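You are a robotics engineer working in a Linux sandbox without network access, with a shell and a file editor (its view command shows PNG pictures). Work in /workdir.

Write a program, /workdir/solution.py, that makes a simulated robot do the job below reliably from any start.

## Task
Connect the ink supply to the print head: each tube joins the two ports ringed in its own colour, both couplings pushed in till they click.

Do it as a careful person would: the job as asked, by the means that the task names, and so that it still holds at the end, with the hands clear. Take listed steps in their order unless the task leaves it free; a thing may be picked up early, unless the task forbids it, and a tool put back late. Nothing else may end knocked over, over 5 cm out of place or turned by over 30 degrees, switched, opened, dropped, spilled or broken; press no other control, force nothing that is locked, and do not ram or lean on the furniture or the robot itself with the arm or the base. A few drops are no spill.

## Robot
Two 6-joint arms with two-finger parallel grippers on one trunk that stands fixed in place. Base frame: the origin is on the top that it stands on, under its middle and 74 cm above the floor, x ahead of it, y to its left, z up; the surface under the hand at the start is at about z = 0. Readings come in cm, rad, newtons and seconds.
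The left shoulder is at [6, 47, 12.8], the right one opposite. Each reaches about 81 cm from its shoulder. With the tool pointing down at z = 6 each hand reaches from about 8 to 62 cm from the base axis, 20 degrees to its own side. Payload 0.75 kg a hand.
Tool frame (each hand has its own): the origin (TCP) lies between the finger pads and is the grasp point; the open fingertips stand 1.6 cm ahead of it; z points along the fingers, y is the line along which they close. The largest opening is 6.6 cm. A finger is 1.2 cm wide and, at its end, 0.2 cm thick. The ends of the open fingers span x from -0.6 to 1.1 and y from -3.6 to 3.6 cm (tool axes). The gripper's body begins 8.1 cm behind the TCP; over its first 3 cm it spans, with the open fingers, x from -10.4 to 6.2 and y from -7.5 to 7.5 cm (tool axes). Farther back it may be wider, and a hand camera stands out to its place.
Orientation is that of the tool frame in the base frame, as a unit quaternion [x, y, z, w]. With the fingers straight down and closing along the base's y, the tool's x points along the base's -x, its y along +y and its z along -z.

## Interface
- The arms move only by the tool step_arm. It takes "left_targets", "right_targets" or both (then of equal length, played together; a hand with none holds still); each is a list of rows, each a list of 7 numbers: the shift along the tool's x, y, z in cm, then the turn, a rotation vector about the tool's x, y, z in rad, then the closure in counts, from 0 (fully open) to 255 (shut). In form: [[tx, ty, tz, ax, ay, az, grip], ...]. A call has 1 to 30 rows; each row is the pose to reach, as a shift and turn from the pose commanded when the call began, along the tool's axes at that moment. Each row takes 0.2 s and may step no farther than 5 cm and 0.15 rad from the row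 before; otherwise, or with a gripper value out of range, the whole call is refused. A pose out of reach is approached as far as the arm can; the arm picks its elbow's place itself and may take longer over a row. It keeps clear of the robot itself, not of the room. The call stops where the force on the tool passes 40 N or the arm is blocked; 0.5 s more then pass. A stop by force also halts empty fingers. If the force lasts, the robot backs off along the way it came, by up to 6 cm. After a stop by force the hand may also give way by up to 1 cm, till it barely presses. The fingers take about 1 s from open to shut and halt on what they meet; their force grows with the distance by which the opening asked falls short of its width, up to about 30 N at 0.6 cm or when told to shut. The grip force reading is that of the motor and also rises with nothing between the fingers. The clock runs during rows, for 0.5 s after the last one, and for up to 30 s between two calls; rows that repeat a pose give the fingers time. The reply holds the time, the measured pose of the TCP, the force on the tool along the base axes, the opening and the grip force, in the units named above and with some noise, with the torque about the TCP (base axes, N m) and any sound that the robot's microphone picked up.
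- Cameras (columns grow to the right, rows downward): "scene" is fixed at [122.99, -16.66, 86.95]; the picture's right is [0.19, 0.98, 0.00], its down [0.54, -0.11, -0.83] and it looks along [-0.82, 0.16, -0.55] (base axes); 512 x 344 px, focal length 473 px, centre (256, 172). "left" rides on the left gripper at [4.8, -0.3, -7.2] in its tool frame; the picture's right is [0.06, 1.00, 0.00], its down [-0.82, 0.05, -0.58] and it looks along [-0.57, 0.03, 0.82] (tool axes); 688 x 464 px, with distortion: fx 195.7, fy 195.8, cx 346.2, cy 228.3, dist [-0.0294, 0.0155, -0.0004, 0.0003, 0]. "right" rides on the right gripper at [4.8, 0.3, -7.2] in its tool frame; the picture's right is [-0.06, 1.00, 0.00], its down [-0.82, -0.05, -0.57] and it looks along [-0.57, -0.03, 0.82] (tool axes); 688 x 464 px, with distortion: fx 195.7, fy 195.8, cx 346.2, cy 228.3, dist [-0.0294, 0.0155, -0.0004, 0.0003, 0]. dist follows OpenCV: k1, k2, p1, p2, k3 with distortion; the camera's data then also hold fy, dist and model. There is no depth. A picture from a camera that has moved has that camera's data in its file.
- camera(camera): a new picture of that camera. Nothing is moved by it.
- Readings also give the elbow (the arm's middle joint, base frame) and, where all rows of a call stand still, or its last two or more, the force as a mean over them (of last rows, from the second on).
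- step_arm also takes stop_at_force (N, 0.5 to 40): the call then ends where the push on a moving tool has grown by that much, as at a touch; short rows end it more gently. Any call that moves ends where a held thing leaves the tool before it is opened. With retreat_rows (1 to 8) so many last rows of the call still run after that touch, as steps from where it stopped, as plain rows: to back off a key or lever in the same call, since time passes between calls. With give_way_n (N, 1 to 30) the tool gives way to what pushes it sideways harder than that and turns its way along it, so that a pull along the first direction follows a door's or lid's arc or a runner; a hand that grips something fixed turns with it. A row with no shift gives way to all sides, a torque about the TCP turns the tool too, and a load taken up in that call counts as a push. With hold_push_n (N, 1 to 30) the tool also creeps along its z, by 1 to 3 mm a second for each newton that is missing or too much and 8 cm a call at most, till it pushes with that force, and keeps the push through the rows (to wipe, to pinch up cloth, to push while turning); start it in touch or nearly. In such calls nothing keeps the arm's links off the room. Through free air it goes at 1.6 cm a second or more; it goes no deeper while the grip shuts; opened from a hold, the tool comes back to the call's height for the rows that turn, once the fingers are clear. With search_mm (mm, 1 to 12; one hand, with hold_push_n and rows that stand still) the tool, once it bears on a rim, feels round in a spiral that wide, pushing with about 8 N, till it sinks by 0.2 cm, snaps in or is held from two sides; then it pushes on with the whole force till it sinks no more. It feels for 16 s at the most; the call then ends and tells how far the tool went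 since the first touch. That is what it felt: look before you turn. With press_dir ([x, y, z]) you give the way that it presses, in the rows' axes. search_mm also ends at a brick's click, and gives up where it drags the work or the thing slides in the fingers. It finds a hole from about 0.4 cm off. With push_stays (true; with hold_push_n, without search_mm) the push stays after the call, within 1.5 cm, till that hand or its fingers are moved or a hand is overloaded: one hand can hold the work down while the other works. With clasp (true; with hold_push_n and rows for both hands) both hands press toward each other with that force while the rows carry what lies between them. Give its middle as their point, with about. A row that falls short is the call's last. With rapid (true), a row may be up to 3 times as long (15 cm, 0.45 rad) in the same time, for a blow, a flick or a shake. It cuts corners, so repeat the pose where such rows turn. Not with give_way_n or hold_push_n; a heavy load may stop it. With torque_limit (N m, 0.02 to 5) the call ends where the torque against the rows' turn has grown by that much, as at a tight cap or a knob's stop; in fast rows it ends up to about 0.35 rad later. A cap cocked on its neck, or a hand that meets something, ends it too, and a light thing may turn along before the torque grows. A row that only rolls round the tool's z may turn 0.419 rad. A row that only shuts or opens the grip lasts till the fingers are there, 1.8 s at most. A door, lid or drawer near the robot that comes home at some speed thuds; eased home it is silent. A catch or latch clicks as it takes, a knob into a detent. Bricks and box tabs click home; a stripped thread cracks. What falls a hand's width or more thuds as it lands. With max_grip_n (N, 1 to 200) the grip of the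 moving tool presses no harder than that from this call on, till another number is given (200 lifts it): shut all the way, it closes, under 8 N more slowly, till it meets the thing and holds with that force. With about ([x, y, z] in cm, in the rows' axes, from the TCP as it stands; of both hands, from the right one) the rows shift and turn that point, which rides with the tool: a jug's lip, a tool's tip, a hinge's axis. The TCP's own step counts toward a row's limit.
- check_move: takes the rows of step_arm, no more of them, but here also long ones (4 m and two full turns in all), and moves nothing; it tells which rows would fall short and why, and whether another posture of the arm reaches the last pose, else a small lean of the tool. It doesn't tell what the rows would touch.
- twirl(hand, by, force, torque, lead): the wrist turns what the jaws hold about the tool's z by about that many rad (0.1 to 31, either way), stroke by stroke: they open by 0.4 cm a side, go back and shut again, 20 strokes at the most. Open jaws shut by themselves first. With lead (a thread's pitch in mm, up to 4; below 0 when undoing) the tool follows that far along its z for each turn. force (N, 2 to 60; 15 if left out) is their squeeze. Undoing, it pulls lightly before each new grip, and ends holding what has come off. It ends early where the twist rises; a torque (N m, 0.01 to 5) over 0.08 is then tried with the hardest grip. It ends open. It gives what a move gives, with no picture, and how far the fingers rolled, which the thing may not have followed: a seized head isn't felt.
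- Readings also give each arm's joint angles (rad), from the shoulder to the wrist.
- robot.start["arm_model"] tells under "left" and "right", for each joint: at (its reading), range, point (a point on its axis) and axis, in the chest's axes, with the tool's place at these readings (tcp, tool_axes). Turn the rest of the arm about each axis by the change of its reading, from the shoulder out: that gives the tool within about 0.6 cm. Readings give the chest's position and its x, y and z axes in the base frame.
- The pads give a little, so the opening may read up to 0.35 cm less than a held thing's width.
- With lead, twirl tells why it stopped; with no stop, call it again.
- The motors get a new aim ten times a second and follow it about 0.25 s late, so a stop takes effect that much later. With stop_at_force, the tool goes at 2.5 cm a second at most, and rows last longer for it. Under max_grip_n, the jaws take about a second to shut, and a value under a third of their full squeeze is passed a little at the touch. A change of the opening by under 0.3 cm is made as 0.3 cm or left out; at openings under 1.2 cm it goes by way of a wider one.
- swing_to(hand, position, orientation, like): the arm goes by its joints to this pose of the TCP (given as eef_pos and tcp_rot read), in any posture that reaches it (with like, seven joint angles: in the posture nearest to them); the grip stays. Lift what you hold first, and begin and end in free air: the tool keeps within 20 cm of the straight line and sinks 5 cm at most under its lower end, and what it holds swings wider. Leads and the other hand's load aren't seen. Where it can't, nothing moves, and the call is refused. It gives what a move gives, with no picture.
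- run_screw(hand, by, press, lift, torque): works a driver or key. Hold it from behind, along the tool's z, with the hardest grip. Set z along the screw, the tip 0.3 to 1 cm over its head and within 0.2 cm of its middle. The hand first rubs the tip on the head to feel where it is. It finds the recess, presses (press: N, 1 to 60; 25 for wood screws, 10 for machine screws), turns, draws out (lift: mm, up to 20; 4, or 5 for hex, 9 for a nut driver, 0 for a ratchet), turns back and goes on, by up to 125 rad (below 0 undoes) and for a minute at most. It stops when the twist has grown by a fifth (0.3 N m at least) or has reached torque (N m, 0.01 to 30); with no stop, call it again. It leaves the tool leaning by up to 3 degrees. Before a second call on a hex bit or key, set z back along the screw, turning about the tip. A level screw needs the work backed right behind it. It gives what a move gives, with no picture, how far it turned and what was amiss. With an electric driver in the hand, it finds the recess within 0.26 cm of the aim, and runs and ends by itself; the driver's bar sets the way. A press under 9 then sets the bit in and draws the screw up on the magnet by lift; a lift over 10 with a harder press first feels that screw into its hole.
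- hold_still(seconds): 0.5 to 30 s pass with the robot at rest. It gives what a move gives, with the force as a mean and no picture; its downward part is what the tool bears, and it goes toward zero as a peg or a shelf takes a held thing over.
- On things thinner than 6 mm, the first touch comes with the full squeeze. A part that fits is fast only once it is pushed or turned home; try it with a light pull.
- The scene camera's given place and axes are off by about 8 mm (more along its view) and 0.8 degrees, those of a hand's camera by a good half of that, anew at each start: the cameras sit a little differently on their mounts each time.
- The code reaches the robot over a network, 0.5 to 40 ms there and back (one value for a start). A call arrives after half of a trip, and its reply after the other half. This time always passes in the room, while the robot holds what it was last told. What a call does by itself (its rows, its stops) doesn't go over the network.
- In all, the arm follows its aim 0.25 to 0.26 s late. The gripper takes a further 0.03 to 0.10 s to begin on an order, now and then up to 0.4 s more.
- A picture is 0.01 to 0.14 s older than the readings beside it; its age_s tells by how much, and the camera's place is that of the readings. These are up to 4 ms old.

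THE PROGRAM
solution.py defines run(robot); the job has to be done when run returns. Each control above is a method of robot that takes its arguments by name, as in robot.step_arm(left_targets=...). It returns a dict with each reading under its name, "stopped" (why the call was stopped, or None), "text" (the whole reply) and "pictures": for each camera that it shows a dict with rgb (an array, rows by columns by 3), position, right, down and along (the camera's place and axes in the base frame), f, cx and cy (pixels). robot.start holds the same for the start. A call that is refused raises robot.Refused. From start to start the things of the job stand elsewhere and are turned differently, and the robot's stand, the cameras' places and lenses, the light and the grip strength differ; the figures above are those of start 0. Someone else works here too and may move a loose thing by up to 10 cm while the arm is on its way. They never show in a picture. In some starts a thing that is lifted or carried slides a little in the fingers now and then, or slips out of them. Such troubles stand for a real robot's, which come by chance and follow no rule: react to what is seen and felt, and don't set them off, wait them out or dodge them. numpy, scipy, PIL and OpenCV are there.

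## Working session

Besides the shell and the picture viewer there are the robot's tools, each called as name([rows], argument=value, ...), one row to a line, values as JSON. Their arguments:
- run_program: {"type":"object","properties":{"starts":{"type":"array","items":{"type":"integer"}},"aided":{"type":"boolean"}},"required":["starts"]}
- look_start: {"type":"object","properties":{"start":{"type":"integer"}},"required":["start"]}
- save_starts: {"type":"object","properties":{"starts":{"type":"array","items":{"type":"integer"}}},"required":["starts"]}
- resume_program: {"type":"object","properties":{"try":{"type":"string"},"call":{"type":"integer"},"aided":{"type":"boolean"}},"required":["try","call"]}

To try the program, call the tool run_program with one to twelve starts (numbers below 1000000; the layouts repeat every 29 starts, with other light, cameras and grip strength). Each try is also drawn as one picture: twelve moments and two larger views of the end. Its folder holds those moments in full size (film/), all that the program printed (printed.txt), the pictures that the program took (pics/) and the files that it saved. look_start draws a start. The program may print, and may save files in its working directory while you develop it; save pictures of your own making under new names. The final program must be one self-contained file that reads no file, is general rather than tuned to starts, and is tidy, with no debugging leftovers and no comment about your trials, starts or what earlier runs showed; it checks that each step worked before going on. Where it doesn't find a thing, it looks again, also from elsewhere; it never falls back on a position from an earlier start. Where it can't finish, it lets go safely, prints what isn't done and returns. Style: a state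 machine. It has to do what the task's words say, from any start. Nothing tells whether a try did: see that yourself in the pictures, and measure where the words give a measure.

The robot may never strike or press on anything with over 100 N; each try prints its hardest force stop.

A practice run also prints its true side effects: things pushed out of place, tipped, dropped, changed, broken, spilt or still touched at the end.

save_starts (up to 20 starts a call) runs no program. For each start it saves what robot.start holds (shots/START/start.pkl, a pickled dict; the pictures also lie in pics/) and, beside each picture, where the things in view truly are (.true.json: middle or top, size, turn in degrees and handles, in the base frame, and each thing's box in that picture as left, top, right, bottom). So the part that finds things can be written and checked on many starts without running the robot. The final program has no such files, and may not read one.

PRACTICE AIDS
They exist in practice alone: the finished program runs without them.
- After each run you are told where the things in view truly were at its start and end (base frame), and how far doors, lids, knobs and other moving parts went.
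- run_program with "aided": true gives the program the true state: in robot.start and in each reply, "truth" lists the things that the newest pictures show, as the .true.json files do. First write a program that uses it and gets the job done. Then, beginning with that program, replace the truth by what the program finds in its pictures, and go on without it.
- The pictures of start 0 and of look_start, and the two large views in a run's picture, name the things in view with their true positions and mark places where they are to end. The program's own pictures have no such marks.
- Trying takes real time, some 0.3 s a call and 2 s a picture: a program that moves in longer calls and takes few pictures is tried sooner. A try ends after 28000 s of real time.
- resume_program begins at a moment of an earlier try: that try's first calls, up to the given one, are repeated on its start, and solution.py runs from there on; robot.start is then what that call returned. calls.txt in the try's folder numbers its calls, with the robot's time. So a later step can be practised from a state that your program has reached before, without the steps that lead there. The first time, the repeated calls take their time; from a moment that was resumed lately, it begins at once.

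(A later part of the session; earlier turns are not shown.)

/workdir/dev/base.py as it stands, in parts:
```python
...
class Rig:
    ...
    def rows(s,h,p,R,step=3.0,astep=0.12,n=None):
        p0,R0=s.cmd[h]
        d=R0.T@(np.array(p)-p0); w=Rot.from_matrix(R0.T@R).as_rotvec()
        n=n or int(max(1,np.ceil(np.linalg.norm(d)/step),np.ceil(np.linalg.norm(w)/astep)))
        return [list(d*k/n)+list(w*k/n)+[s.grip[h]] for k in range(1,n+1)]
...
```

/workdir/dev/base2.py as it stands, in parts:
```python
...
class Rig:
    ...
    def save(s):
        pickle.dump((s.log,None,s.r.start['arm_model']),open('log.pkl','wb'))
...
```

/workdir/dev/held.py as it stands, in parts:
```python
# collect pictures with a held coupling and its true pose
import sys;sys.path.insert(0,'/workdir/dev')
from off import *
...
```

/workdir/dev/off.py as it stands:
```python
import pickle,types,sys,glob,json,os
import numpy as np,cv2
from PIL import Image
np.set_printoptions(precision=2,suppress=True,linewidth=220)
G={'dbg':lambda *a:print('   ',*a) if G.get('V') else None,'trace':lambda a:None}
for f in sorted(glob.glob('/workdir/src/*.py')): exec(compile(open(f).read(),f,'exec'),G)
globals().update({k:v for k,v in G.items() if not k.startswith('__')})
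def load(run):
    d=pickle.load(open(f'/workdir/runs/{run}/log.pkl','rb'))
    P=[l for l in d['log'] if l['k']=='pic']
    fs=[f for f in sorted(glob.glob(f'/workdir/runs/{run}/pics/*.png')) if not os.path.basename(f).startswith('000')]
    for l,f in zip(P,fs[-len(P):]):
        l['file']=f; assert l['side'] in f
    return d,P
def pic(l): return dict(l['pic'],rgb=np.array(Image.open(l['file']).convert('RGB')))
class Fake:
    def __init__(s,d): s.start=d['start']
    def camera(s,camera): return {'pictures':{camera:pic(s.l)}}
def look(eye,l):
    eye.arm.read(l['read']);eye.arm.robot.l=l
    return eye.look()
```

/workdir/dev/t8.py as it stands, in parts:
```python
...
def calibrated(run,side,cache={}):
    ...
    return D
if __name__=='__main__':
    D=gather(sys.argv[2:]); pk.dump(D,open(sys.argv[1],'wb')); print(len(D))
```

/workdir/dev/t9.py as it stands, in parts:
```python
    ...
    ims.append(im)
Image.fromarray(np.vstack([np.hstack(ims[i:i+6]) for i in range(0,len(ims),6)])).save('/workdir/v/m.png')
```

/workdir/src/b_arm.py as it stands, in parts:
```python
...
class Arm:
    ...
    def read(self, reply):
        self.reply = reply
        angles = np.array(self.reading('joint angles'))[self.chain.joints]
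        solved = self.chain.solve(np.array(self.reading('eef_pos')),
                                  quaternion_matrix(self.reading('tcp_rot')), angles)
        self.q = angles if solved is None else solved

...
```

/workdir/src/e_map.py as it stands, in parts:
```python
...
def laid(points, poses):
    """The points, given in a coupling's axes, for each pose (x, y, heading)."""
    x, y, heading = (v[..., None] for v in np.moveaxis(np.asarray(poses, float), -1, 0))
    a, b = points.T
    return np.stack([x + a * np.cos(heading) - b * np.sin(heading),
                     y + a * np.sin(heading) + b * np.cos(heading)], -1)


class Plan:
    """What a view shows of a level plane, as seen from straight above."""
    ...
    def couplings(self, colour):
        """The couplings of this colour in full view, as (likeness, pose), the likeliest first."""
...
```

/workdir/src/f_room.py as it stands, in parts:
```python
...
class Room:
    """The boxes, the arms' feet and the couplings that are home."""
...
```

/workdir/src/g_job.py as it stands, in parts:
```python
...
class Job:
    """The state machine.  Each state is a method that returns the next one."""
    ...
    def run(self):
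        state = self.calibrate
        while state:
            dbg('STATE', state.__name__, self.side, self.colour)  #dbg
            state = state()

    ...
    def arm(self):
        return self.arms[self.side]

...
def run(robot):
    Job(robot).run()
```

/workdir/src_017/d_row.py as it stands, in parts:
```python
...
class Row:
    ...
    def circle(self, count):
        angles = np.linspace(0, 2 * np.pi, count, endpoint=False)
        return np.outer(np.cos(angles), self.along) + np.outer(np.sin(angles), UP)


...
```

run_program(starts=[5,3,4,0,1,7], aided=true)

```text
start 5: the program ran to its end; ended at 1103 s after 844 calls; force stops 0; side effects: none; picture: runs/018_start5/film.png
truly, at the start (base frame, cm): yellow ink tube middle [40.2, 4.8, 0.3]; yellow coupling middle [42.0, -21.4, 0.7], turned -175.0 degrees; yellow coupling middle [38.6, 31.0, 0.7], turned 2.0 degrees; black ink tube middle [37.5, -4.5, 0.4]; black coupling middle [34.5, -30.6, 0.7], turned -5.0 degrees; black coupling middle [40.4, 21.6, 0.7], turned 128.0 degrees; green ink tube middle [33.2, 5.0, 0.3]; green coupling middle [33.9, -21.2, 0.7], turned -177.0 degrees; green coupling middle [36.1, 30.9, 0.7], turned 165.0 degrees; pink ink tube middle [37.6, -2.5, 0.4]; pink coupling middle [41.8, -28.4, 0.7], turned 5.0 degrees; pink coupling middle [35.3, 23.5, 0.7], turned 176.0 degrees; white ink tube middle [30.1, 16.8, 0.3]; white coupling middle [31.9, -9.2, 0.7], turned 14.0 degrees; white coupling middle [31.8, 42.9, 0.7], turned -5.0 degrees; blue ink tube middle [26.5, 7.8, 0.3]
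truly, at the end (base frame, cm): yellow ink tube middle [34.0, 7.9, 1.0]; yellow coupling middle [41.9, -16.5, 0.7], turned -172.0 degrees; yellow coupling middle [17.2, 24.5, 4.0], turned 24.0 degrees; black ink tube middle [27.3, -9.3, 2.4]; black coupling middle [17.2, -27.7, 3.9], turned 108.0 degrees; black coupling middle [17.2, 9.3, 4.0], turned 53.0 degrees; green ink tube middle [29.5, 7.1, 1.8]; green coupling middle [17.2, -5.3, 4.0], turned -173.0 degrees; green coupling middle [17.2, 20.7, 4.0], turned 87.0 degrees; pink ink tube middle [29.8, -6.3, 2.1]; pink coupling middle [17.2, 5.5, 4.0], turned 90.0 degrees; white ink tube middle [29.9, 1.5, 1.7]; white coupling middle [17.2, 13.1, 4.0], turned 77.0 degrees; blue ink tube middle [25.5, -3.3, 1.6]; blue coupling middle [17.3, -23.2, 3.9], turned -145.0 degrees; blue coupling middle [17.2, 16.9, 4.0], turned 86.0 degrees
calls 845 sim 1102.8 real 1492 cpu 30

start 3: the program ran to its end; ended at 1101 s after 866 calls; force stops 0; side effects: il black tube b is still touched; picture: runs/018_start3/film.png
truly, at the start (base frame, cm): yellow ink tube middle [39.4, 12.1, 0.3]; yellow coupling middle [41.2, -14.1, 0.7], turned -176.0 degrees; yellow coupling middle [37.7, 38.3, 0.7], turned 4.0 degrees; black ink tube middle [39.7, -9.6, 0.3]; black coupling middle [41.4, -35.8, 0.7], turned -176.0 degrees; black coupling middle [38.2, 16.6, 0.7], turned 3.0 degrees; green ink tube middle [33.0, 11.7, 0.3]; green coupling middle [35.1, -13.9, 0.7], turned 170.0 degrees; green coupling middle [32.0, 37.3, 0.7], turned 165.0 degrees; pink ink tube middle [31.7, 0.7, 0.4]; pink coupling middle [33.0, -25.3, 0.7], turned 11.0 degrees; pink coupling middle [33.2, 26.8, 0.7], turned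 179.0 degrees; white ink tube middle [25.8, 8.5, 0.3]; white coupling middle [29.3, -17.6, 0.7], turned 1.0 degrees; white coupling middle [22.2, 34.5, 0.7], turned 7.0 degrees; blue ink tube middle [23.1, -5.3, 0.3]
truly, at the end (base frame, cm): yellow ink tube middle [26.7, 4.7, 2.7]; yellow coupling middle [17.2, -14.2, 3.9], turned 103.0 degrees; yellow coupling middle [17.2, 24.5, 4.0], turned 84.0 degrees; black ink tube middle [27.6, -10.1, 2.4]; black coupling middle [17.2, -27.8, 4.0], turned 90.0 degrees; black coupling middle [18.5, 9.0, 3.7], turned 92.0 degrees; green ink tube middle [29.6, 7.6, 1.7]; green coupling middle [17.2, -5.3, 4.0], turned 101.0 degrees; green coupling middle [17.2, 20.7, 4.0], turned 85.0 degrees; pink ink tube middle [29.7, -6.3, 1.7]; pink coupling middle [17.2, -18.8, 4.0], turned 93.0 degrees; pink coupling middle [17.2, 5.5, 4.0], turned -101.0 degrees; white ink tube middle [29.8, 1.3, 1.6]; white coupling middle [17.2, -9.8, 4.0], turned 141.0 degrees; white coupling middle [17.2, 13.1, 4.0], turned 86.0 degrees; blue ink tube middle [25.5, -3.2, 1.7]
calls 867 sim 1101.0 real 1668 cpu 27

start 4: the program ran to its end; ended at 847 s after 691 calls; force stops 0; side effects: none; picture: runs/018_start4/film.png
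truly, at the start (base frame, cm): yellow ink tube middle [41.7, 6.3, 0.3]; yellow coupling middle [42.9, -20.0, 0.7], turned -177.0 degrees; yellow coupling middle [40.6, 32.5, 0.7], turned 2.0 degrees; black ink tube middle [34.5, -13.6, 0.3]; black coupling middle [31.4, -39.2, 0.7], turned -176.0 degrees; black coupling middle [38.7, 12.1, 0.7], turned 3.0 degrees; green ink tube middle [34.0, 6.7, 0.5]; green coupling middle [37.5, -19.0, 0.7], turned -163.0 degrees; green coupling middle [34.4, 32.9, 0.7], turned 3.0 degrees; pink ink tube middle [31.2, -2.5, 0.4]; pink coupling middle [34.9, -28.2, 0.7], turned -170.0 degrees; pink coupling middle [30.5, 23.7, 0.7], turned 3.0 degrees; white ink tube middle [26.4, 12.1, 0.3]; white coupling middle [27.3, -14.1, 0.7], turned -9.0 degrees; white coupling middle [25.4, 38.4, 0.7], turned 2.0 degrees; blue ink tube middle [24.5, -6.5, 0.3]
truly, at the end (base frame, cm): yellow ink tube middle [26.6, 5.0, 2.9]; yellow coupling middle [17.2, -14.2, 4.0], turned -172.0 degrees; yellow coupling middle [17.2, 24.5, 4.0], turned 92.0 degrees; black ink tube middle [27.3, -9.2, 2.4]; black coupling middle [17.2, -27.7, 4.0], turned 98.0 degrees; black coupling middle [17.2, 9.3, 4.0], turned 87.0 degrees; green ink tube middle [29.5, 7.7, 1.8]; green coupling middle [17.2, -5.2, 4.0], turned -89.0 degrees; green coupling middle [17.2, 20.7, 4.0], turned -90.0 degrees; pink ink tube middle [29.7, -6.2, 1.6]; pink coupling middle [17.2, -18.7, 4.0], turned 92.0 degrees; white ink tube middle [29.8, 1.4, 1.6]; white coupling middle [17.2, -9.8, 4.0], turned -93.0 degrees; white coupling middle [17.2, 13.1, 4.0], turned 85.0 degrees; blue ink tube middle [25.5, -3.2, 1.7]; blue coupling middle [17.2, -23.2, 4.0], turned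 84.0 degrees
calls 691 sim 847.2 real 1355 cpu 20

start 0: the program ran to its end; ended at 747 s after 595 calls; force stops 0; side effects: none; picture: runs/018_start0/film.png
truly, at the start (base frame, cm): yellow ink tube middle [38.9, 15.7, 0.3]; yellow coupling middle [41.6, -10.4, 0.7], turned -171.0 degrees; yellow coupling middle [36.0, 41.8, 0.7], turned 5.0 degrees; black ink tube middle [38.6, -7.7, 0.3]; black coupling middle [38.2, -33.9, 0.7], turned -1.0 degrees; black coupling middle [41.0, 18.3, 0.8], turned 143.0 degrees; green ink tube middle [32.7, 10.5, 0.3]; green coupling middle [36.0, -15.5, 0.7], turned -173.0 degrees; green coupling middle [29.2, 36.6, 0.7], turned -172.0 degrees; pink ink tube middle [25.6, -4.9, 0.4]; pink coupling middle [33.1, -29.3, 0.7], turned -177.0 degrees; pink coupling middle [20.4, 19.2, 0.7], turned -19.0 degrees; white ink tube middle [29.4, 9.7, 0.4]; white coupling middle [24.2, -14.8, 0.8], turned 108.0 degrees; white coupling middle [25.0, 35.1, 0.7], turned 16.0 degrees; blue ink tube middle [23.6, -7.0, 0.3]
truly, at the end (base frame, cm): yellow ink tube middle [26.6, 5.1, 2.9]; yellow coupling middle [17.2, -14.2, 4.0], turned 95.0 degrees; yellow coupling middle [17.2, 24.5, 4.0], turned 83.0 degrees; black ink tube middle [27.2, -9.6, 2.5]; black coupling middle [17.2, -27.8, 3.9], turned 90.0 degrees; black coupling middle [17.3, 9.3, 4.1], turned 89.0 degrees; green ink tube middle [25.7, 2.6, 2.1]; green coupling middle [17.2, -5.3, 4.0], turned 89.0 degrees; green coupling middle [17.2, 20.7, 4.0], turned -91.0 degrees; pink ink tube middle [27.7, -2.2, 1.5]; pink coupling middle [17.2, -18.7, 4.0], turned 91.0 degrees; pink coupling middle [17.2, 5.5, 4.0], turned -89.0 degrees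; white ink tube middle [29.9, 2.1, 1.6]; white coupling middle [17.2, -9.8, 4.0], turned 97.0 degrees; white coupling middle [17.2, 13.1, 4.0], turned 89.0 degrees; blue ink tube middle [25.9, -2.8, 1.8]
calls 595 sim 746.7 real 1148 cpu 20

start 1: the program ran to its end; ended at 1017 s after 790 calls; force stops 0; side effects: none; picture: runs/018_start1/film.png
truly, at the start (base frame, cm): yellow ink tube middle [42.8, 3.1, 0.3]; yellow coupling middle [43.6, -23.2, 0.7], turned -178.0 degrees; yellow coupling middle [42.1, 29.4, 0.7], turned 2.0 degrees; black ink tube middle [39.9, -4.7, 0.3]; black coupling middle [40.4, -31.0, 0.7], turned -179.0 degrees; black coupling middle [39.5, 21.6, 0.7], turned 1.0 degrees; green ink tube middle [32.8, 10.1, 0.3]; green coupling middle [33.1, -16.1, 0.7], turned -179.0 degrees; green coupling middle [32.5, 36.4, 0.7], turned -178.0 degrees; pink ink tube middle [25.6, -5.5, 0.4]; pink coupling middle [31.5, -30.3, 0.7], turned -3.0 degrees; pink coupling middle [17.1, 19.1, 0.7], turned -171.0 degrees; white ink tube middle [28.8, 3.2, 0.5]; white coupling middle [24.1, -20.7, 0.7], turned 140.0 degrees; white coupling middle [19.1, 25.7, 0.7], turned 45.0 degrees; blue ink tube middle [22.8, 6.4, 0.3]
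truly, at the end (base frame, cm): yellow ink tube middle [26.6, 5.0, 2.8]; yellow coupling middle [17.2, -14.2, 4.0], turned -91.0 degrees; yellow coupling middle [17.2, 24.5, 4.0], turned 94.0 degrees; black ink tube middle [27.2, -9.1, 2.6]; black coupling middle [17.2, -27.8, 4.0], turned 93.0 degrees; black coupling middle [17.3, 9.3, 3.9], turned 51.0 degrees; green ink tube middle [29.6, 7.4, 1.8]; green coupling middle [17.2, -5.3, 4.0], turned -107.0 degrees; green coupling middle [17.2, 20.7, 4.0], turned 82.0 degrees; pink ink tube middle [29.6, -7.0, 1.7]; pink coupling middle [17.2, -18.8, 4.1], turned -84.0 degrees; pink coupling middle [17.3, 5.5, 4.0], turned -92.0 degrees; white ink tube middle [29.9, 1.7, 1.6]; white coupling middle [17.3, -9.7, 3.9], turned -107.0 degrees; white coupling middle [17.2, 13.1, 4.0], turned 55.0 degrees; blue ink tube middle [25.0, -3.6, 1.7]
calls 790 sim 1016.6 real 1458 cpu 34

start 7: the program ran to its end; ended at 1100 s after 850 calls; force stops 1, the hardest at 40 N; side effects: none; picture: runs/018_start7/film.png
truly, at the start (base frame, cm): yellow ink tube middle [41.6, 11.8, 0.3]; yellow coupling middle [41.3, -14.5, 0.7], turned 180.0 degrees; yellow coupling middle [42.1, 38.1, 0.7], turned -1.0 degrees; black ink tube middle [39.6, -0.2, 0.3]; black coupling middle [38.6, -26.5, 0.7], turned 178.0 degrees; black coupling middle [40.4, 26.1, 0.7], turned -1.0 degrees; green ink tube middle [34.1, 10.8, 0.4]; green coupling middle [31.2, -15.3, 0.7], turned 2.0 degrees; green coupling middle [34.9, 37.0, 0.7], turned 178.0 degrees; pink ink tube middle [33.0, -7.0, 0.3]; pink coupling middle [35.6, -33.0, 0.7], turned 178.0 degrees; pink coupling middle [31.3, 18.9, 0.7], turned 176.0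 degrees; white ink tube middle [21.6, 17.1, 0.3]; white coupling middle [21.6, -9.2, 0.7], turned 0.0 degrees; white coupling middle [21.5, 43.4, 0.7], turned -1.0 degrees; blue ink tube middle [22.9, 6.1, 0.3]
truly, at the end (base frame, cm): yellow ink tube middle [33.9, -2.7, 1.0]; yellow coupling middle [42.4, -25.5, 0.7], turned 43.0 degrees; yellow coupling middle [35.7, 22.8, 0.7], turned 173.0 degrees; black ink tube middle [27.3, -9.6, 2.5]; black coupling middle [17.2, -27.7, 4.0], turned 83.0 degrees; black coupling middle [17.2, 9.3, 4.0], turned 70.0 degrees; green ink tube middle [29.5, 7.4, 1.6]; green coupling middle [17.2, -5.3, 4.0], turned 91.0 degrees; green coupling middle [17.2, 20.7, 4.0], turned -77.0 degrees; pink ink tube middle [29.7, -7.3, 1.7]; pink coupling middle [17.2, -18.8, 4.0], turned 101.0 degrees; pink coupling middle [17.2, 5.5, 4.0], turned 90.0 degrees; white ink tube middle [29.2, 5.5, 1.0]; white coupling middle [17.3, -9.8, 4.0], turned 88.0 degrees; white coupling middle [19.8, 22.5, 0.7], turned 103.0 degrees; blue ink tube middle [26.0, -3.2, 2.2]
calls 851 sim 1100.2 real 1664 cpu 35
```

```bash
cd /workdir; cat > dev/notes.py <<'EOF'
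import sys,re
# very compact notes: one line per look
def show(run,lo=0,hi=1e9):
    out='';sh=[]
    def flush():
        nonlocal out,sh
        if sh:
            pos=[s for s in sh if s[0]>0];neg=[s for s in sh if s[0]<0]
            if pos: out+=' '+(' '.join('%d:%s%s'%s for s in pos) if not pos[-1][2].startswith('*') or len(pos)>6 else '%d:%s%s'%pos[-1])
            if neg: out+=' pull'+neg[-1][1]
        sh=[]
    for l in open(f'/workdir/runs/{run}/notes.txt'):
        m=re.match(r'\[(\d+) (\d+)\] (.*)',l)
        if not m: continue
        n,t,x=int(m[1]),int(m[2]),re.sub(r'\[ +','[',re.sub(r' +',' ',m[3])).replace(' ]',']')
        if not lo<=t<=hi: continue
        w=x.split()
        def pose(s):
            v=[float(a) for a in re.search(r'\[([^]]*)\]',s)[1].split()];return '%.0f,%.0f,h%.0f'%(v[0],v[1],v[2]*57.3)
        if w[0]=='STATE':
            if w[1] not in('push','try_latch'): flush()
            if w[1]=='find': out+=f'\n[{n} {t}] {w[2][0].upper()}-{w[3]}'
            elif w[1]=='enter': out+=' |'
            elif w[1] not in('choose','push','try_latch','release','carry','calibrate','make_order','feel_table'): out+=' >'+w[1]
        elif w[0]=='found': out+=' '+pose(x)
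        elif w[0]=='spot': out+=' to '+pose(x)+'/'+w[-1][:3]
        elif w[0]=='tug': out+=' at '+pose(x)
        elif w[0]=='style': out+=('' if x.startswith('style [0. 0.]') else ' '+x[6:].replace('False','').replace('.',''))
        elif w[0]=='close': out+=' c'+w[-1].strip('[]')
        elif w[0]=='took': out+=f' took({w[1]},{w[2]})'
        elif w[0]=='put': out+='' if float(w[1])>0.05 else ' DROPPED'
        elif w[0]=='shove': sh.append((int(w[1]),w[2],('*' if 'SNAP' in x else '')+('!' if 'stopped' in x else '')))
        elif w[0]=='sight':
            k=re.search(r'T \[([^]]*)\] (\d+)',x); out+=' sight'+(' z%s t%s'%(k[1].split()[2],k[2]) if k else '')
        elif w[0]=='HOME': out+=' OK'
        elif w[0] in('near','edge','row','order','touch','held','calib'): pass
        else: out+=' {'+x[:60]+'}'
    flush();print(out)
for r in sys.argv[1].split(','):
    print('=====',r,end=''); show(r,*map(float,sys.argv[2:]))
EOF
python3 dev/notes.py 018_start5,018_start3,018_start4
```

```text
===== 018_start5
[58 79] R-white 33,-10,h285 >shift c0.29 to 32,-27,h-84/0.7 took(0.01,1.25)
[73 101] R-white 32,-27,h273
[77 107] R-blue 27,-19,h272
[81 111] R-blue 27,-19,h272 >pick c0.13 >shift c0.1 to 29,-27,h-85/0.4 took(-0.06,1.25)
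[98 133] R-blue 29,-27,h275 >pick c0.17 >shift c0.12 to 25,-26,h-98/0.2 took(-0.07,1.25)
[115 158] R-blue 25,-27,h263 >pick c0.21 >shift >tug at 27,-18,h261 c0. to 28,-24,h-93/0.7 took(-0.01,0.27)
[132 183] R-blue 28,-33,h269 >pick c0.18 >shift c0.13 to 25,-27,h-105/0.8 took(-0.05,1.25)
[149 207] R-blue 25,-28,h255 >pick c0.21 took(-0.09,1.25) sight | 6:0.11 6:0.12 | 12:1.13* pull1.14 OK
[185 254] L-blue 26,21,h99 >pick c0.07 >shift c0.04 to 24,19,h111/0.8 took(-0.13,1.25)
[202 276] L-blue 24,19,h109 >pick c0.1 >shift c0.07 to 27,18,h97/0.8 took(-0.07,1.25)
[219 298] L-blue 27,18,h99 >pick c0.07 >shift >tug at 27,14,h90 c0. to 36,12,h60/3.9 took(-0.02,0.27)
[236 322] L-blue 37,16,h61 >pick c0.14 >shift c0.09 to 27,18,h96/1.1 took(-0.03,1.25)
[253 348] L-blue 27,18,h99 >pick c0.09 took(-0.10,1.25) sight | 12:0.93* pull0.92 OK
[283 387] L-white 30,25,h89 >pick c0.02 took(-0.11,1.25) sight z4.0 t90 | 12:0.90* pull0.87 OK
[314 427] R-white 32,-30,h270 >pick c0.1 >shift c0.04 to 27,-27,h-110/0.2 took(-0.08,1.25)
[331 449] R-white 27,-28,h249 >pick c0.12 >shift c0.03 to 31,-27,h-100/0.1 took(-0.02,1.25)
[348 472] R-white 31,-27,h260 >pick c0.14 >shift >tug at 31,-23,h261 c0. to 30,-17,h-113/1.4 took(0.00,0.27)
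[365 497] R-white 28,-21,h229 >pick c0.04 >shift c0.04 to 28,-27,h-120/0.2 took(-0.04,1.25)
[382 519] R-white 28,-27,h241 >pick c0.06 took(0.27,1.25) sight z4.0 t90 | 12:0.91* pull0.94 OK
[411 554] R-green 35,-21,h264 >pick c0.17 >shift c0.16 to 32,-27,h-103/0.2 took(-0.03,1.25)
[428 575] R-green 32,-28,h256 >pick c0.09 >shift c0.03 to 28,-27,h-116/0.1 took(-0.08,1.25)
[445 598] R-green 28,-28,h245 >pick c0.09 >shift >tug at 30,-24,h252 c0. to 39,-24,h-74/0.5 took(-0.01,0.27)
[462 622] R-green 40,-28,h286 >pick c0.08 >shift c0.05 to 33,-27,h-101/0.3 took(-0.18,1.25)
[479 647] R-green 33,-28,h261 >pick c0.08 took(-0.17,1.25) sight z3.8 t90 | 12:0.95* pull0.97 OK
[510 688] L-green 34,30,h92 >pick c0.01 took(-0.16,1.25) sight z4.0 t89 | 12:0.90* pull0.89 OK
[540 724] L-black 39,21,h86 >pick c0.29 >shift c0.28 to 42,25,h79/0.2 took(-0.02,1.25)
[557 746] L-black 42,25,h79 >pick c0. took(-0.13,1.25) sight z3.9 t90 | 14:0.84* pull0.85 OK
[588 788] R-black 35,-31,h253 >pick c0. took(-0.15,1.25) sight z4.2 t90 | 6:0.05 6:0.05 | 12:0.92* pull0.93 OK
[624 832] R-pink 41,-31,h306 >pick c0.03 >shift c0.04 to 42,-27,h-45/0.1 took(-0.09,1.25)
[641 854] R-pink 42,-28,h324 >pick c0. took(-0.13,1.25) sight z4.1 t91 | 12:1.06* pull1.06 OK
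[671 900] L-pink 35,25,h91 >pick c0.01 took(-0.17,1.25) sight z3.7 t89 | 6:0.04 6:0.05 | 6:-0.00 6:0.00 | 6:-0.01 6:-0.01 | 6:0.01 6:0.02 | 6:0.00 6:0.00 | 6:0.00 6:-0.01 | 12:0.95* pull0.95 OK
[740 981] L-yellow 38,31,h100 >pick c0. took(-0.12,1.25) sight z4.1 t90 | 6:0.12 8:0.23 10:0.24 >back_out sight z3.9 t90 | 6:0.17 8:0.23 10:0.32 12:0.35 >back_out sight z3.6 t97 | 6:0.10 6:0.10 | 6:-0.12 6:-0.12 | 6:0.13 8:0.22 10:0.24 >back_out sight z3.8 t84 >lay_back to 30,25,h134/0.4
[808 1057] L-yellow 31,25,h141 >pick c0. took(-0.17,1.25) sight z4.2 t90 | 12:0.92* pull0.89 OK
[839 1094] R-yellow 43,-17,h274 >pick
===== 018_start3
[58 81] R-yellow 41,-14,h276
[62 87] R-green 35,-14,h258 >shift c0. to 36,-26,h-95/0.5 took(-0.09,1.24)
[77 106] R-green 36,-26,h265
[81 112] R-white 29,-18,h278 >shift c0. to 29,-26,h-85/0.4 took(0.01,1.24)
[96 131] R-white 29,-26,h275
[100 137] R-blue 25,-32,h273 >shift c0.01 to 27,-30,h-76/0.6 took(-0.03,1.24)
[115 156] R-blue 27,-30,h284
[120 165] L-black 39,17,h95 >shift c0.22 to 42,25,h83/0.3 took(-0.08,1.24)
[135 183] L-black 42,25,h82
[139 189] L-white 24,26,h99 >shift c0. [0 8]  to 26,26,h89/0.1 took(-0.06,1.26)
[154 207] L-white 26,26,h90
[158 213] L-blue 22,22,h96 >shift c0. [0 16]  to 29,23,h72/0.7 took(-0.03,1.24)
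[173 231] L-blue 29,23,h75
[177 238] L-blue 29,23,h75 >pick c0. took(-0.16,1.24) sight | 6:0.07 6:0.06 | 6:-0.19 6:-0.19 | 6:-0.01 6:0.08 | 6:-0.19 6:-0.19 | 6:-0.18 6:-0.17 | 6:-0.17 6:-0.17 | 6:-0.03 6:0.11 | >lay_back to 29,30,h80/0.7
[240 318] L-blue 29,30,h82 >pick c0. took(-0.07,1.26) sight | 6:0.10 6:0.12 | 6:-0.14 6:-0.14 | 6:-0.01 6:0.06 | 6:-0.15 6:-0.15 | 6:-0.13 6:-0.13 | 6:-0.13 6:-0.13 | 12:0.78* pull0.76 OK
[309 405] R-blue 27,-25,h273 >pick c0.17 >shift c0.14 to 24,-23,h-98/0.5 took(-0.06,1.24)
[326 426] R-blue 24,-23,h257 >pick c0.04 >shift c0.03 to 25,-20,h-106/1.6 took(-0.10,1.24)
[343 449] R-blue 25,-21,h249 >pick c0.09 >shift >tug at 26,-16,h243 c0.03 to 34,-16,h-81/0.9 took(0.01,0.23)
[360 473] R-blue 34,-20,h265 >pick c0.01 took(-0.10,1.24) sight | 14:1.03* pull1.02 OK
[390 514] R-white 29,-27,h276 >pick c0. took(-0.17,1.24) sight z3.9 t90 | 12:0.95* pull0.95 OK
[421 554] L-white 25,31,h104 >pick c0. took(-0.06,1.24) sight z3.9 t90 | 6:0.10 6:0.11 | 12:0.80* pull0.78 OK
[457 598] L-pink 34,27,h88 >pick c0.29 >shift c0.33 to 29,25,h107/0.2 took(-0.05,1.26)
[474 619] L-pink 29,25,h106 >pick c0. took(-0.08,1.24) sight z3.7 t90 | 6:0.09 6:0.10 | 6:-0.14 6:-0.14 | 12:0.81* pull0.74 OK
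[519 676] R-pink 33,-31,h261 >pick c0. took(-0.16,1.26) sight z4.1 t90 | 12:1.02* pull1.00 OK
[549 713] R-green 36,-26,h260 >pick c0. took(-0.17,1.24) sight z3.7 t90 | 12:0.96* pull0.96 OK
[581 755] L-green 30,30,h116 >pick c0. took(-0.03,1.26) sight z4.1 t90 | 12:0.82* pull0.80 OK
[611 791] L-yellow 38,39,h95 >pick c0. took(-0.15,1.24) sight z3.8 t89 | 6:-0.03 6:-0.02 | 6:-0.18 6:-0.18 | 6:-0.02 6:-0.00 | 6:-0.17 6:-0.17 | 6:-0.13 6:-0.13 | 6:-0.17 6:-0.17 | 6:-0.16 6:-0.15 | >lay_back to 30,33,h134/1.1
[676 870] L-yellow 30,33,h136 >pick c0. took(-0.04,1.24) sight z3.9 t90 | 12:0.82* pull0.80 OK
[706 906] R-yellow 42,-16,h273 >pick c0.19 >shift c0.21 to 36,-18,h-105/1.1 took(0.22,1.26)
[723 928] R-yellow 36,-18,h258 >pick c0. took(-0.01,1.26) sight z3.9 t87 | 6:0.13 8:0.16 10:0.16 >back_out sight z4.4 t87 | 14:1.09* pull1.09 OK
[763 976] R-black 38,-28,h287 >pick c0. took(-0.14,1.24) sight z4.3 t90 | 6:-0.01 6:-0.01 | 12:0.95* pull0.94 OK
[800 1023] L-black 35,18,h73 >pick c0. took(-0.23,1.24) sight z3.9 t89 | 6:-0.01 6:0.00 | 6:-0.26 6:-0.24 | 6:-0.16 6:-0.14 | 6:-0.29 6:-0.29 | 6:-0.22 6:-0.22 | 6:-0.26 6:-0.26 | 6:0.03 6:0.13 8:0.20 10:0.25 >back_out sight z3.9 t91 |
===== 018_start4
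[58 79] R-yellow 43,-19,h274
[62 85] R-green 38,-18,h290 >shift c0. to 38,-27,h-77/0.3 took(-0.07,1.25)
[77 103] R-green 37,-28,h281
[81 110] R-white 27,-14,h273 >shift c0.08 to 40,-27,h-65/0.7 took(-0.12,1.25)
[96 128] R-white 41,-27,h296
[101 137] L-black 38,11,h92 >shift c0. to 37,25,h92/0.5 took(-0.08,1.25)
[116 155] L-black 37,25,h91
[120 161] L-blue 20,19,h99 >shift c0. [0 16]  to 28,29,h77/0.9 took(-0.03,1.25)
[135 179] L-blue 28,29,h83
[139 185] L-blue 28,29,h82 >pick c0. took(-0.01,1.25) sight | 12:0.82* pull0.83 OK
[169 223] R-blue 27,-25,h272 >pick c0.01 took(-0.25,1.25) sight | 6:-0.01 6:0.01 | 6:0.01 6:0.01 | 6:0.01 6:0.01 | 6:0.03 6:0.04 | 6:0.01 6:0.01 | 12:0.97* pull0.96 OK
[231 295] R-white 41,-27,h297 >pick c0. took(-0.12,1.25) sight z4.0 t90 | 12:0.95* pull0.95 OK
[262 335] L-white 24,29,h99 >pick c0. took(0.02,1.25) sight z3.9 t90 | 12:0.81* pull0.82 OK
[292 370] L-pink 30,23,h91 >pick c0. took(-0.06,1.25) sight z3.8 t90 | 6:0.11 6:0.11 | 6:-0.11 6:-0.11 | 12:0.81* pull0.84 OK
[335 422] R-pink 36,-31,h278 >pick c0. took(-0.09,1.25) sight z4.3 t90 | 6:0.11 6:0.11 | 12:1.06* pull1.06 OK
[370 464] R-black 33,-25,h249 >pick c0. took(-0.19,1.25) sight z3.9 t91 | 6:0.01 6:0.01 | 12:0.91* pull0.89 OK
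[407 507] L-black 37,15,h87 >pick c0. took(0.09,1.25) sight z3.9 t89 | 12:0.79* pull0.82 OK
[437 543] L-green 32,23,h103 >pick c0. took(-0.09,1.25) sight z3.9 t89 | 6:0.10 6:0.11 | 6:-0.15 6:-0.15 | 12:0.79* pull0.80 OK
[481 595] R-green 35,-24,h283 >pick c0. took(-0.09,1.25) sight z4.2 t88 | 6:0.04 6:0.05 | 6:-0.01 6:-0.01 | 6:0.01 6:0.01 | 6:0.04 6:0.04 | 6:0.02 6:0.02 | 12:0.95* pull0.96 OK
[546 671] R-yellow 43,-19,h274 >pick c0. took(-0.09,1.25) sight z4.3 t90 | 6:-0.02 6:-0.02 | 12:0.94* pull0.94 OK
[582 715] L-yellow 40,26,h84 >pick c0. took(-0.17,1.28) sight z3.7 t89 | 6:0.08 6:0.08 | 6:-0.17 6:-0.17 | 6:0.03 6:0.07 | 6:-0.17 6:-0.17 | 6:-0.16 6:-0.16 | 6:-0.17 6:-0.17 | 6:-0.09 6:0.10 | >lay_back to 37,25,h96/0.1
[648 794] L-yellow 37,25,h96 >pick c0. took(-0.04,1.28) sight z3.7 t89 | 6:0.11 6:0.12 | 6:-0.13 6:-0.13 | 12:0.81* pull0.82 OK >finish
```

```bash
cd /workdir && python3 dev/notes.py 018_start0,018_start1,018_start7 | sed 's/ 6:[-0-9.]* 6:/ m/g; s/>pick c0\. /P /; s/ pull[0-9.]*//'
```

```text
===== 018_start0
[58 78] R-yellow 42,-9,h278 >shift c0. to 42,-26,h-87/0.7 took(-0.08,1.26)
[73 98] R-yellow 42,-26,h273
[77 104] R-green 36,-14,h277 >shift c0. to 30,-27,h-97/0.5 took(-0.06,1.26)
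[92 122] R-green 30,-27,h264
[96 128] R-white 24,-14,h238 >shift c0.18 to 35,-24,h-85/0.9 took(-0.01,1.26)
[111 146] R-white 35,-24,h276
[116 154] L-black 41,18,h78
[120 158] L-pink 20,19,h79 >shift c0.05 [0 24]  to 36,27,h51/0.9 took(0.01,1.26)
[135 177] L-pink 37,27,h62
[139 184] L-blue 18,19,h153 >shift c0.21 [30 24]  to 27,31,h106/1.3 took(-0.02,1.26)
[154 202] L-blue 27,31,h105
[158 208] L-blue 27,31,h105 P took(-0.14,1.26) sight | 12:0.88* OK
[188 244] R-blue 28,-21,h266 P took(-0.25,1.26) sight | 12:0.92* OK
[219 282] R-white 35,-24,h279 P took(-0.19,1.26) sight z4.0 t90 | m-0.02 | m-0.02 | m-0.05 | m-0.02 | m-0.04 | 12:0.90* OK
[283 358] L-white 26,30,h95 P took(-0.09,1.26) sight z3.9 t90 | 12:0.90* OK
[313 395] L-pink 36,26,h70 P took(-0.10,1.26) sight z3.8 t89 | 12:0.91* OK
[344 436] R-pink 34,-25,h297 P took(-0.22,1.22) sight z3.9 t91 | 12:1.01* OK
[373 472] R-green 25,-25,h267 >shift c0. to 28,-27,h-88/0.1 took(-0.07,1.26)
[388 490] R-green 28,-27,h280 P took(-0.24,1.26) sight z3.9 t84 | 6:0.26 8:0.28 10:0.35 12:0.35 14:0.37 >back_out sight z4.3 t83 | 12:0.93* OK
[431 543] L-green 33,23,h107 P took(-0.03,1.26) sight z4.0 t89 | 12:0.88* OK
[461 579] L-yellow 39,24,h98 P took(-0.17,1.26) sight z4.0 t89 | 12:0.87* OK
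[492 618] R-yellow 41,-17,h281 P took(-0.05,1.26) sight z4.3 t90 | m0.09 | 12:1.02* OK
[527 661] R-black 36,-33,h276 P took(-0.20,1.26) sight z4.1 t90 | m-0.01 | 12:0.95* OK
[563 705] L-black 36,16,h65 P took(-0.04,1.26) sight z4.2 t87 | 14:0.85* OK >finish
===== 018_start1
[58 79] R-green 33,-16,h270 >shift c0. to 34,-26,h-87/0.4 took(-0.11,1.25)
[73 99] R-green 34,-27,h272
[77 106] R-white 24,-21,h238
[81 109] R-blue 17,-19,h262 >shift >tug at 19,-13,h252 c0. to 29,-24,h-79/0.9 took(-0.17,0.00)
[93 126] R-blue 17,-19,h264 >shift >tug at 18,-14,h252 c0.
[99 136] R-blue 17,-19,h264 >shift >tug at 18,-14,h252 c0.
[105 146] R-blue 17,-19,h264 >shift >tug at 18,-14,h252 c0. to 29,-24,h-77/0.9 took(-0.12,0.00)
[117 164] R-blue 17,-19,h262 >shift >tug at 18,-14,h252 c0. to 29,-24,h-77/0.9 took(-0.19,0.00)
[129 181] R-blue 17,-19,h264 >shift >tug at 18,-13,h252 c0. to 29,-24,h-78/1.0 took(0.22,0.00)
[141 198] R-blue 17,-19,h263 >shift >tug at 18,-13,h252 c0. to 29,-24,h-78/1.0 took(-0.27,0.00)
[153 215] R-blue
[154 219] L-blue 25,33,h102
[158 223] L-white 19,27,h134 >shift c0.05 [15 24]  to 28,29,h98/0.7 took(0.04,1.26)
[173 240] L-white 28,29,h104
[177 246] L-pink 17,20,h100 >shift >tug at 18,14,h108 c0. to 28,14,h73/0.9 took(0.36,0.00)
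[189 260] L-pink 17,20,h101 >shift >tug at 18,14,h108 c0. to 28,14,h73/0.9 took(0.09,0.00)
[201 278] L-pink 17,20,h102 >shift >tug at 19,14,h108 c0. to 28,14,h73/0.9 took(0.12,0.00)
[213 295] L-pink 17,20,h102 >shift >tug at 19,14,h108 c0. to 28,14,h73/0.9 took(0.19,0.00)
[225 312] L-pink 17,20,h101 >shift >tug at 18,15,h108 c0. to 28,14,h72/1.0 took(0.09,0.27)
[240 333] L-pink 30,19,h58
[244 340] L-blue 25,33,h101 P took(0.08,1.25) sight | 12:0.91* OK
[275 377] R-blue 17,-21,h260 >shift >tug at 18,-16,h252 c0. to 28,-18,h-73/3.1 took(-0.11,0.00)
[287 393] R-blue 17,-21,h254 >shift >tug at 18,-17,h252 c0. to 28,-19,h-72/2.9 took(-0.24,0.28)
[302 415] R-blue 29,-23,h285 P took(-0.12,1.23) sight | m0.12 | 13:1.16* OK
[340 464] R-white 24,-22,h237 >pick c0.16 >shift c0.25 to 25,-26,h-116/0.2 took(-0.15,1.26)
[357 484] R-white 24,-25,h251 >pick c0.07 >shift c0.02 to 28,-26,h-97/0.1 took(-0.06,1.26)
[374 505] R-white 27,-26,h262 P took(-0.25,1.25) sight z4.1 t90 | m-0.02 | 14:0.93* OK
[413 554] L-white 29,29,h90 P took(0.02,1.25) sight z4.1 t89 | 12:0.91* OK
[442 590] L-pink 35,18,h67 >pick c0.06 >shift c0.01 to 30,25,h87/0.3 took(0.00,1.25)
[459 611] L-pink 29,25,h91 P took(-0.07,1.25) sight z3.7 t87 | 13:0.82* OK
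[492 655] R-pink 31,-34,h266 P took(-0.20,1.25) sight z4.2 t90 | 14:1.01* OK
[523 692] R-green 34,-26,h261 P took(0.06,1.25) sight z4.0 t90 | m0.05 | 14:1.01* OK
[561 738] L-green 32,30,h113 P took(-0.09,1.26) sight z3.8 t89 | 12:0.92* OK
[590 772] L-black 39,23,h98 P took(-0.09,1.25) sight z3.6 t88 | m-0.24 | m-0.22 | m-0.05 | m-0.13 | m-0.18 | m-0.22 | m-0.23 | >lay_back to 37,25,h104/0.1
[653 847] L-black 37,24,h103 P took(-0.13,1.25) sight z3.7 t89 | 14:0.90* OK
[686 890] R-black 40,-31,h269 P took(-0.12,1.26) sight z4.3 t90 | m-0.03 | 12:0.91* OK
[721 931] R-yellow 44,-23,h273 P took(-0.13,1.25) sight z4.0 t90 | m0.02 | 12:1.01* OK
[758 977] L-yellow 42,28,h84 P took(-0.14,1.26) sight z3.6 t89 | 12:0.93* OK >finish
===== 018_start7
[58 78] R-yellow 40,-14,h268
[62 84] R-green 30,-15,h255 >shift c0.04 to 30,-26,h-100/0.5 took(-0.14,1.25)
[77 102] R-green 30,-26,h261
[81 108] R-white 21,-9,h269 >shift c0.17 [0 -16]  to 26,-26,h-81/0.7 took(-0.13,0.95)
[96 127] R-white 27,-27,h280
[100 133] R-blue 21,-20,h270 >shift c0.02 [0 -16]  to 30,-31,h-70/1.0 took(-0.07,1.23)
[115 152] R-blue 30,-31,h290
[120 161] L-blue 24,21,h92 >shift c0.07 to 27,25,h83/0.2 took(-0.02,1.25)
[135 179] L-blue 27,25,h84
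[139 185] L-white 22,26,h92 >shift c0. [0 16]  to 30,25,h62/0.3 took(-0.05,1.25)
[154 204] L-white 30,25,h64
[158 210] L-white 30,25,h64 P took(-0.15,1.25) sight z3.6 t89 | 12:0.77* OK
[189 251] R-white 27,-28,h282 >pick c0.56 >shift c0.56 to 42,-24,h-32/1.5 took(-0.15,1.25)
[206 274] R-white 42,-24,h327 >pick c0.02 took(-0.13,1.25) sight z4.0 t87 | 14:0.95* OK
[237 319] R-blue 29,-27,h266 >pick c0.69 >shift c0.54 to 26,-27,h-107/0.1 took(0.88,0.00)
[251 337] R-blue 29,-27,h265 >pick c0.68 >shift c0.52 to 26,-27,h-106/0.1 took(0.60,1.10) DROPPED
[267 358] R-blue 27,-26,h254 >pick c0.17 >shift >tug at 28,-22,h252 c0. to 24,-18,h-131/0.7 took(0.80,0.00)
[281 378] R-blue 25,-26,h254 >pick c0.22 >shift c0.07 to 26,-32,h-101/0.7 took(-0.05,1.25)
[298 400] R-blue 26,-32,h260 >pick c0.23 took(-0.17,1.25) sight | 12:0.97* OK
[330 441] L-blue 28,21,h104 >pick c0.07 >shift c0.09 to 24,21,h116/0.5 took(-0.07,1.25)
[347 462] L-blue 24,21,h113 >pick c0.1 >shift c0.05 [0 8]  to 27,20,h103/0.6 took(-0.13,1.25)
[364 483] L-blue 27,20,h106 >pick c0.08 >shift >tug at 28,16,h99 c0. to 25,9,h121/2.1 took(0.05,0.26)
[381 507] L-blue 23,13,h129 >shift c0.09 [15 0]  to 24,19,h115/0.8 took(-0.14,1.25)
[396 525] L-blue 24,19,h117 >pick c0.41 took(0.30,1.23) sight | 12:0.88* OK
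[425 560] L-green 36,12,h147 >pick c0.01 took(0.24,1.25) sight z4.2 t87 | 12:0.87* OK
[455 594] R-green 34,-22,h244 >pick c0.26 >shift c0.22 to 29,-23,h-127/0.5 took(0.00,1.25)
[472 614] R-green 29,-23,h255 >pick c0.11 >shift c0.04 to 25,-23,h-117/0.5 took(-0.07,1.23)
[489 636] R-green 25,-23,h247 >pick c0.13 >shift >tug at 27,-19,h252 c0. to 32,-16,h-89/1.3 took(0.02,0.24)
[506 659] R-green 32,-20,h268 >pick c0.1 >shift c0.04 to 26,-21,h-109/0.8 took(-0.04,1.25)
[523 682] R-green 26,-21,h249 >pick c0.16 took(-0.19,1.25) sight z3.7 t90 | 12:0.96* OK
[553 719] R-pink 35,-33,h269 >pick c0.08 >shift c0.05 to 27,-28,h-127/0.5 took(-0.06,1.25)
[570 741] R-pink 27,-28,h233 >pick c0.03 >shift c0.02 to 23,-27,h-139/0.1 took(-0.05,1.25)
[587 762] R-pink 23,-27,h224 >pick c0.03 >shift >tug at 26,-24,h225 c0. to 32,-26,h-113/0.6 took(0.01,0.24)
[604 784] R-pink 30,-30,h247 >pick c0.08 >shift c0.03 to 24,-27,h-134/0.2 took(-0.18,1.25)
[621 807] R-pink 24,-27,h225 >pick c0.03 took(-0.23,1.25) sight z4.0 t90 | 12:0.96* OK
[651 843] L-pink 31,22,h101 >pick c0.03 >shift c0.02 to 37,20,h79/0.8 took(-0.08,1.25)
[668 863] L-pink 37,20,h86 >pick c0.02 took(-0.13,1.25) sight z3.5 t89 | m0.11 | m-0.15 | 12:0.81* OK
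[712 918] L-black 40,26,h89 >pick c0.25 >shift c0.27 to 38,25,h99/0.1 took(-0.07,1.25)
[729 940] L-black 38,25,h98 P took(-0.03,1.25) sight z3.6 t89 | 12:0.75* OK
[761 981] R-black 38,-29,h269 P took(-0.13,1.25) sight z4.1 t91 | m0.04 | 12:0.92* OK
[796 1023] R-yellow 32,-15,h285 >pick c0.04 >shift c0.02 to 32,-26,h-82/0.4 took(0.05,1.25)
[813 1044] R-yellow 32,-26,h280 >pick c0.03 >shift c0.03 to 35,-27,h-72/0.1 took(-0.03,1.25)
[830 1068] R-yellow 35,-27,h289 >pick c0.03 >shift >tug at 33,-23,h288 c0. to 39,-22,h-53/0.2 took(0.15,0.22)
[847 1093] R-yellow
```

```bash
cd /workdir && cat > dev/pv.py <<'EOF'
# plan viewer: pv.py run:n:colour ...   (picture at or just before call n)
import sys; sys.path.insert(0,'/workdir/dev')
from off import *
from t8 import calibrated
COL=dict(blue=(0,120,255),pink=(255,0,160),yellow=(255,220,0),green=(0,200,0),white=(255,255,255),black=(255,0,0))
def plan_of(run,n):
    d,P=load(run); l=[l for l in P if l['n']<=n][-1]
    e=calibrated(run,l['side']); v=look(e,l)
    room=Room([e.arm]); room.rows[l['side']]=e.row
    return Plan(v,e.fingers,room),l,e
def tile(run,n,colour,R=6):
    p,l,e=plan_of(run,n)
    c=p.couplings(colour); tcp=e.arm.pose()[0]
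    c=sorted(c,key=lambda c:np.linalg.norm(c[1][:2]-tcp[:2]))
    mid=c[0][1][:2] if c else tcp[:2]
    s=np.linspace(-R,R,300); X,Y=np.meshgrid(mid[0]+s,mid[1]+s,indexing='ij'); pts=np.stack([X,Y],-1)
    rgb=p.read(p.rgb,pts).clip(0,255)
    m=np.zeros_like(rgb)+40*p.read(p.seen*p.top,pts)[...,None]
    for k,sc in p.scores.items(): m=np.maximum(m,p.read(sc,pts)[...,None]*np.array(COL[k]))
    ims=[np.ascontiguousarray(i.astype('u1')) for i in (rgb,m)]
    if c:
        for q in laid(Job.BETWEEN_FINGERS[::7],c[0][1]):
            u=((q-mid+R)/(2*R)*300).astype(int); cv2.circle(ims[1],(u[1],u[0]),1,(0,255,255),-1)
    cv2.putText(ims[0],f'{run[9:]}:{l["n"]} {colour}'+(' %.2f'%c[0][0] if c else ''),(3,14),0,0.5,(255,0,0),1)
    return np.vstack(ims)
if __name__=='__main__':
    T=[]
    for a in sys.argv[1:]:
        r,n,c,*R=a.split(':'); T.append(tile(r,int(n),c,*map(float,R)))
    Image.fromarray(np.hstack(T)).save('/workdir/v/m.png')
EOF
grep -n "close" runs/018_start5/notes.txt | sed -n '2p;6p;12p;20p' | cut -c1-60;  grep -n "close" runs/018_start7/notes.txt | sed -n '10p;30p;44p' | cut -c1-60; python3 - <<'EOF'
import sys; sys.path.insert(0,'/workdir/dev')
from off import *
d,P=load('018_start7')
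last=None
for l in P:
    k=[np.array(k) for t in (l['truth'] or []) if t['name']=='white ink tube' for k in t['corners']]
    if k:
        k=np.array(sorted({tuple(x) for x in k},key=lambda x:x[1]))
        if last is None or np.abs(k-last).max()>0.5: print(l['n'],l['read']['time'],k[0],k[-1])
        last=k
for l in d['log']:
    if l['k']=='step' and l['read']['stopped'] and '40' in l['read']['stopped']: print(l['read']['time'],l['read']['stopped'],l['text'])
EOF
```

```text
33:[87 120] close [ 27.36 -18.59   4.71] [ 0.   -0.02 -0.04]
53:[121 168] close [ 25.38 -26.39   4.59] [0.08 0.26 0.  ] [
108:[193 264] close [26.21 21.08  1.73] [ 0.09 -0.26  0.  ] 
175:[289 396] close [30.32 25.59  1.53] [ 0.1   0.1  -0.03] 
142:[243 327] close [ 29.29 -26.67   4.65] [0.11 0.05 0.  ] 
313:[478 623] close [ 29.26 -22.92   4.46] [ 0.03 -0.1   0.0
406:[612 795] close [ 30.04 -29.73   4.33] [0.07 0.13 0.01] 
3 4.3 [21.5 -7.1  0.7] [21.5 41.3  0.7]
98 131.2 [ 27.  -24.6   0.7] [22.1 23.5  0.7]
156 208.7 [ 27.1 -24.6   0.7] [29.2 22.8  0.7]Traceback (most recent call last):
  File "<stdin>", line 9, in <module>
ValueError: operands could not be broadcast together with shapes (3,3) (2,3) 
```

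```bash
cd /workdir && python3 dev/pv.py 018_start5:87:blue 018_start5:121:blue 018_start5:193:blue 018_start7:243:blue 018_start7:478:green 018_start7:612:pink; python3 - <<'EOF'
import sys; sys.path.insert(0,'/workdir/dev')
from off import *
d,P=load('018_start7')
last=None
for l in P:
    k=[np.array(k) for t in (l['truth'] or []) if t['name']=='white ink tube' for k in t['corners']]
    if k:
        k=np.array(sorted({tuple(x) for x in k},key=lambda x:x[1]))[[0,-1]]
        if last is None or np.abs(k-last).max()>0.5: print(l['n'],l['read']['time'],k[0],k[-1])
        last=k
for l in d['log']:
    if l['k']=='step' and l['read']['stopped'] and '40' in l['read']['stopped']: print(l['read']['time'],l['read']['stopped'],l['text'])
EOF
```

```text
3 4.3 [21.5 -7.1  0.7] [21.5 41.3  0.7]
98 131.2 [ 27.  -24.6   0.7] [22.1 23.5  0.7]
156 208.7 [ 27.1 -24.6   0.7] [29.2 22.8  0.7]
173 232.2 [ 26.9 -26.    0.7] [21.6 13.1  3.7]
191 253.2 [ 27.  -26.    0.7] [19.3 13.   4. ]
208 280.0 [ 40.4 -23.    0.9] [19.3 13.   4. ]
221 301.4 [22.1 -9.9  4.1] [19.3 13.   4. ]
239 320.7 [19.3 -9.8  4.2] [19.3 13.   4. ]
398 528.6 [19.3 -9.8  4.1] [21.1 20.4  0.7]
407 538.8 [19.3 -9.8  4.1] [21.5 21.8  0.6]
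352.3 stopped in row 3 (right hand): the force on the tool passed its limit at 40 N (the readings are from after the stop); the commanded pose is now the measured one ['stops so far: 1, the hardest at 40 N', 'stopped in row 3 (right hand): the force on the tool passed its limit at 40 N (the readings are from after the stop); the commanded pose is now the measured one']
```

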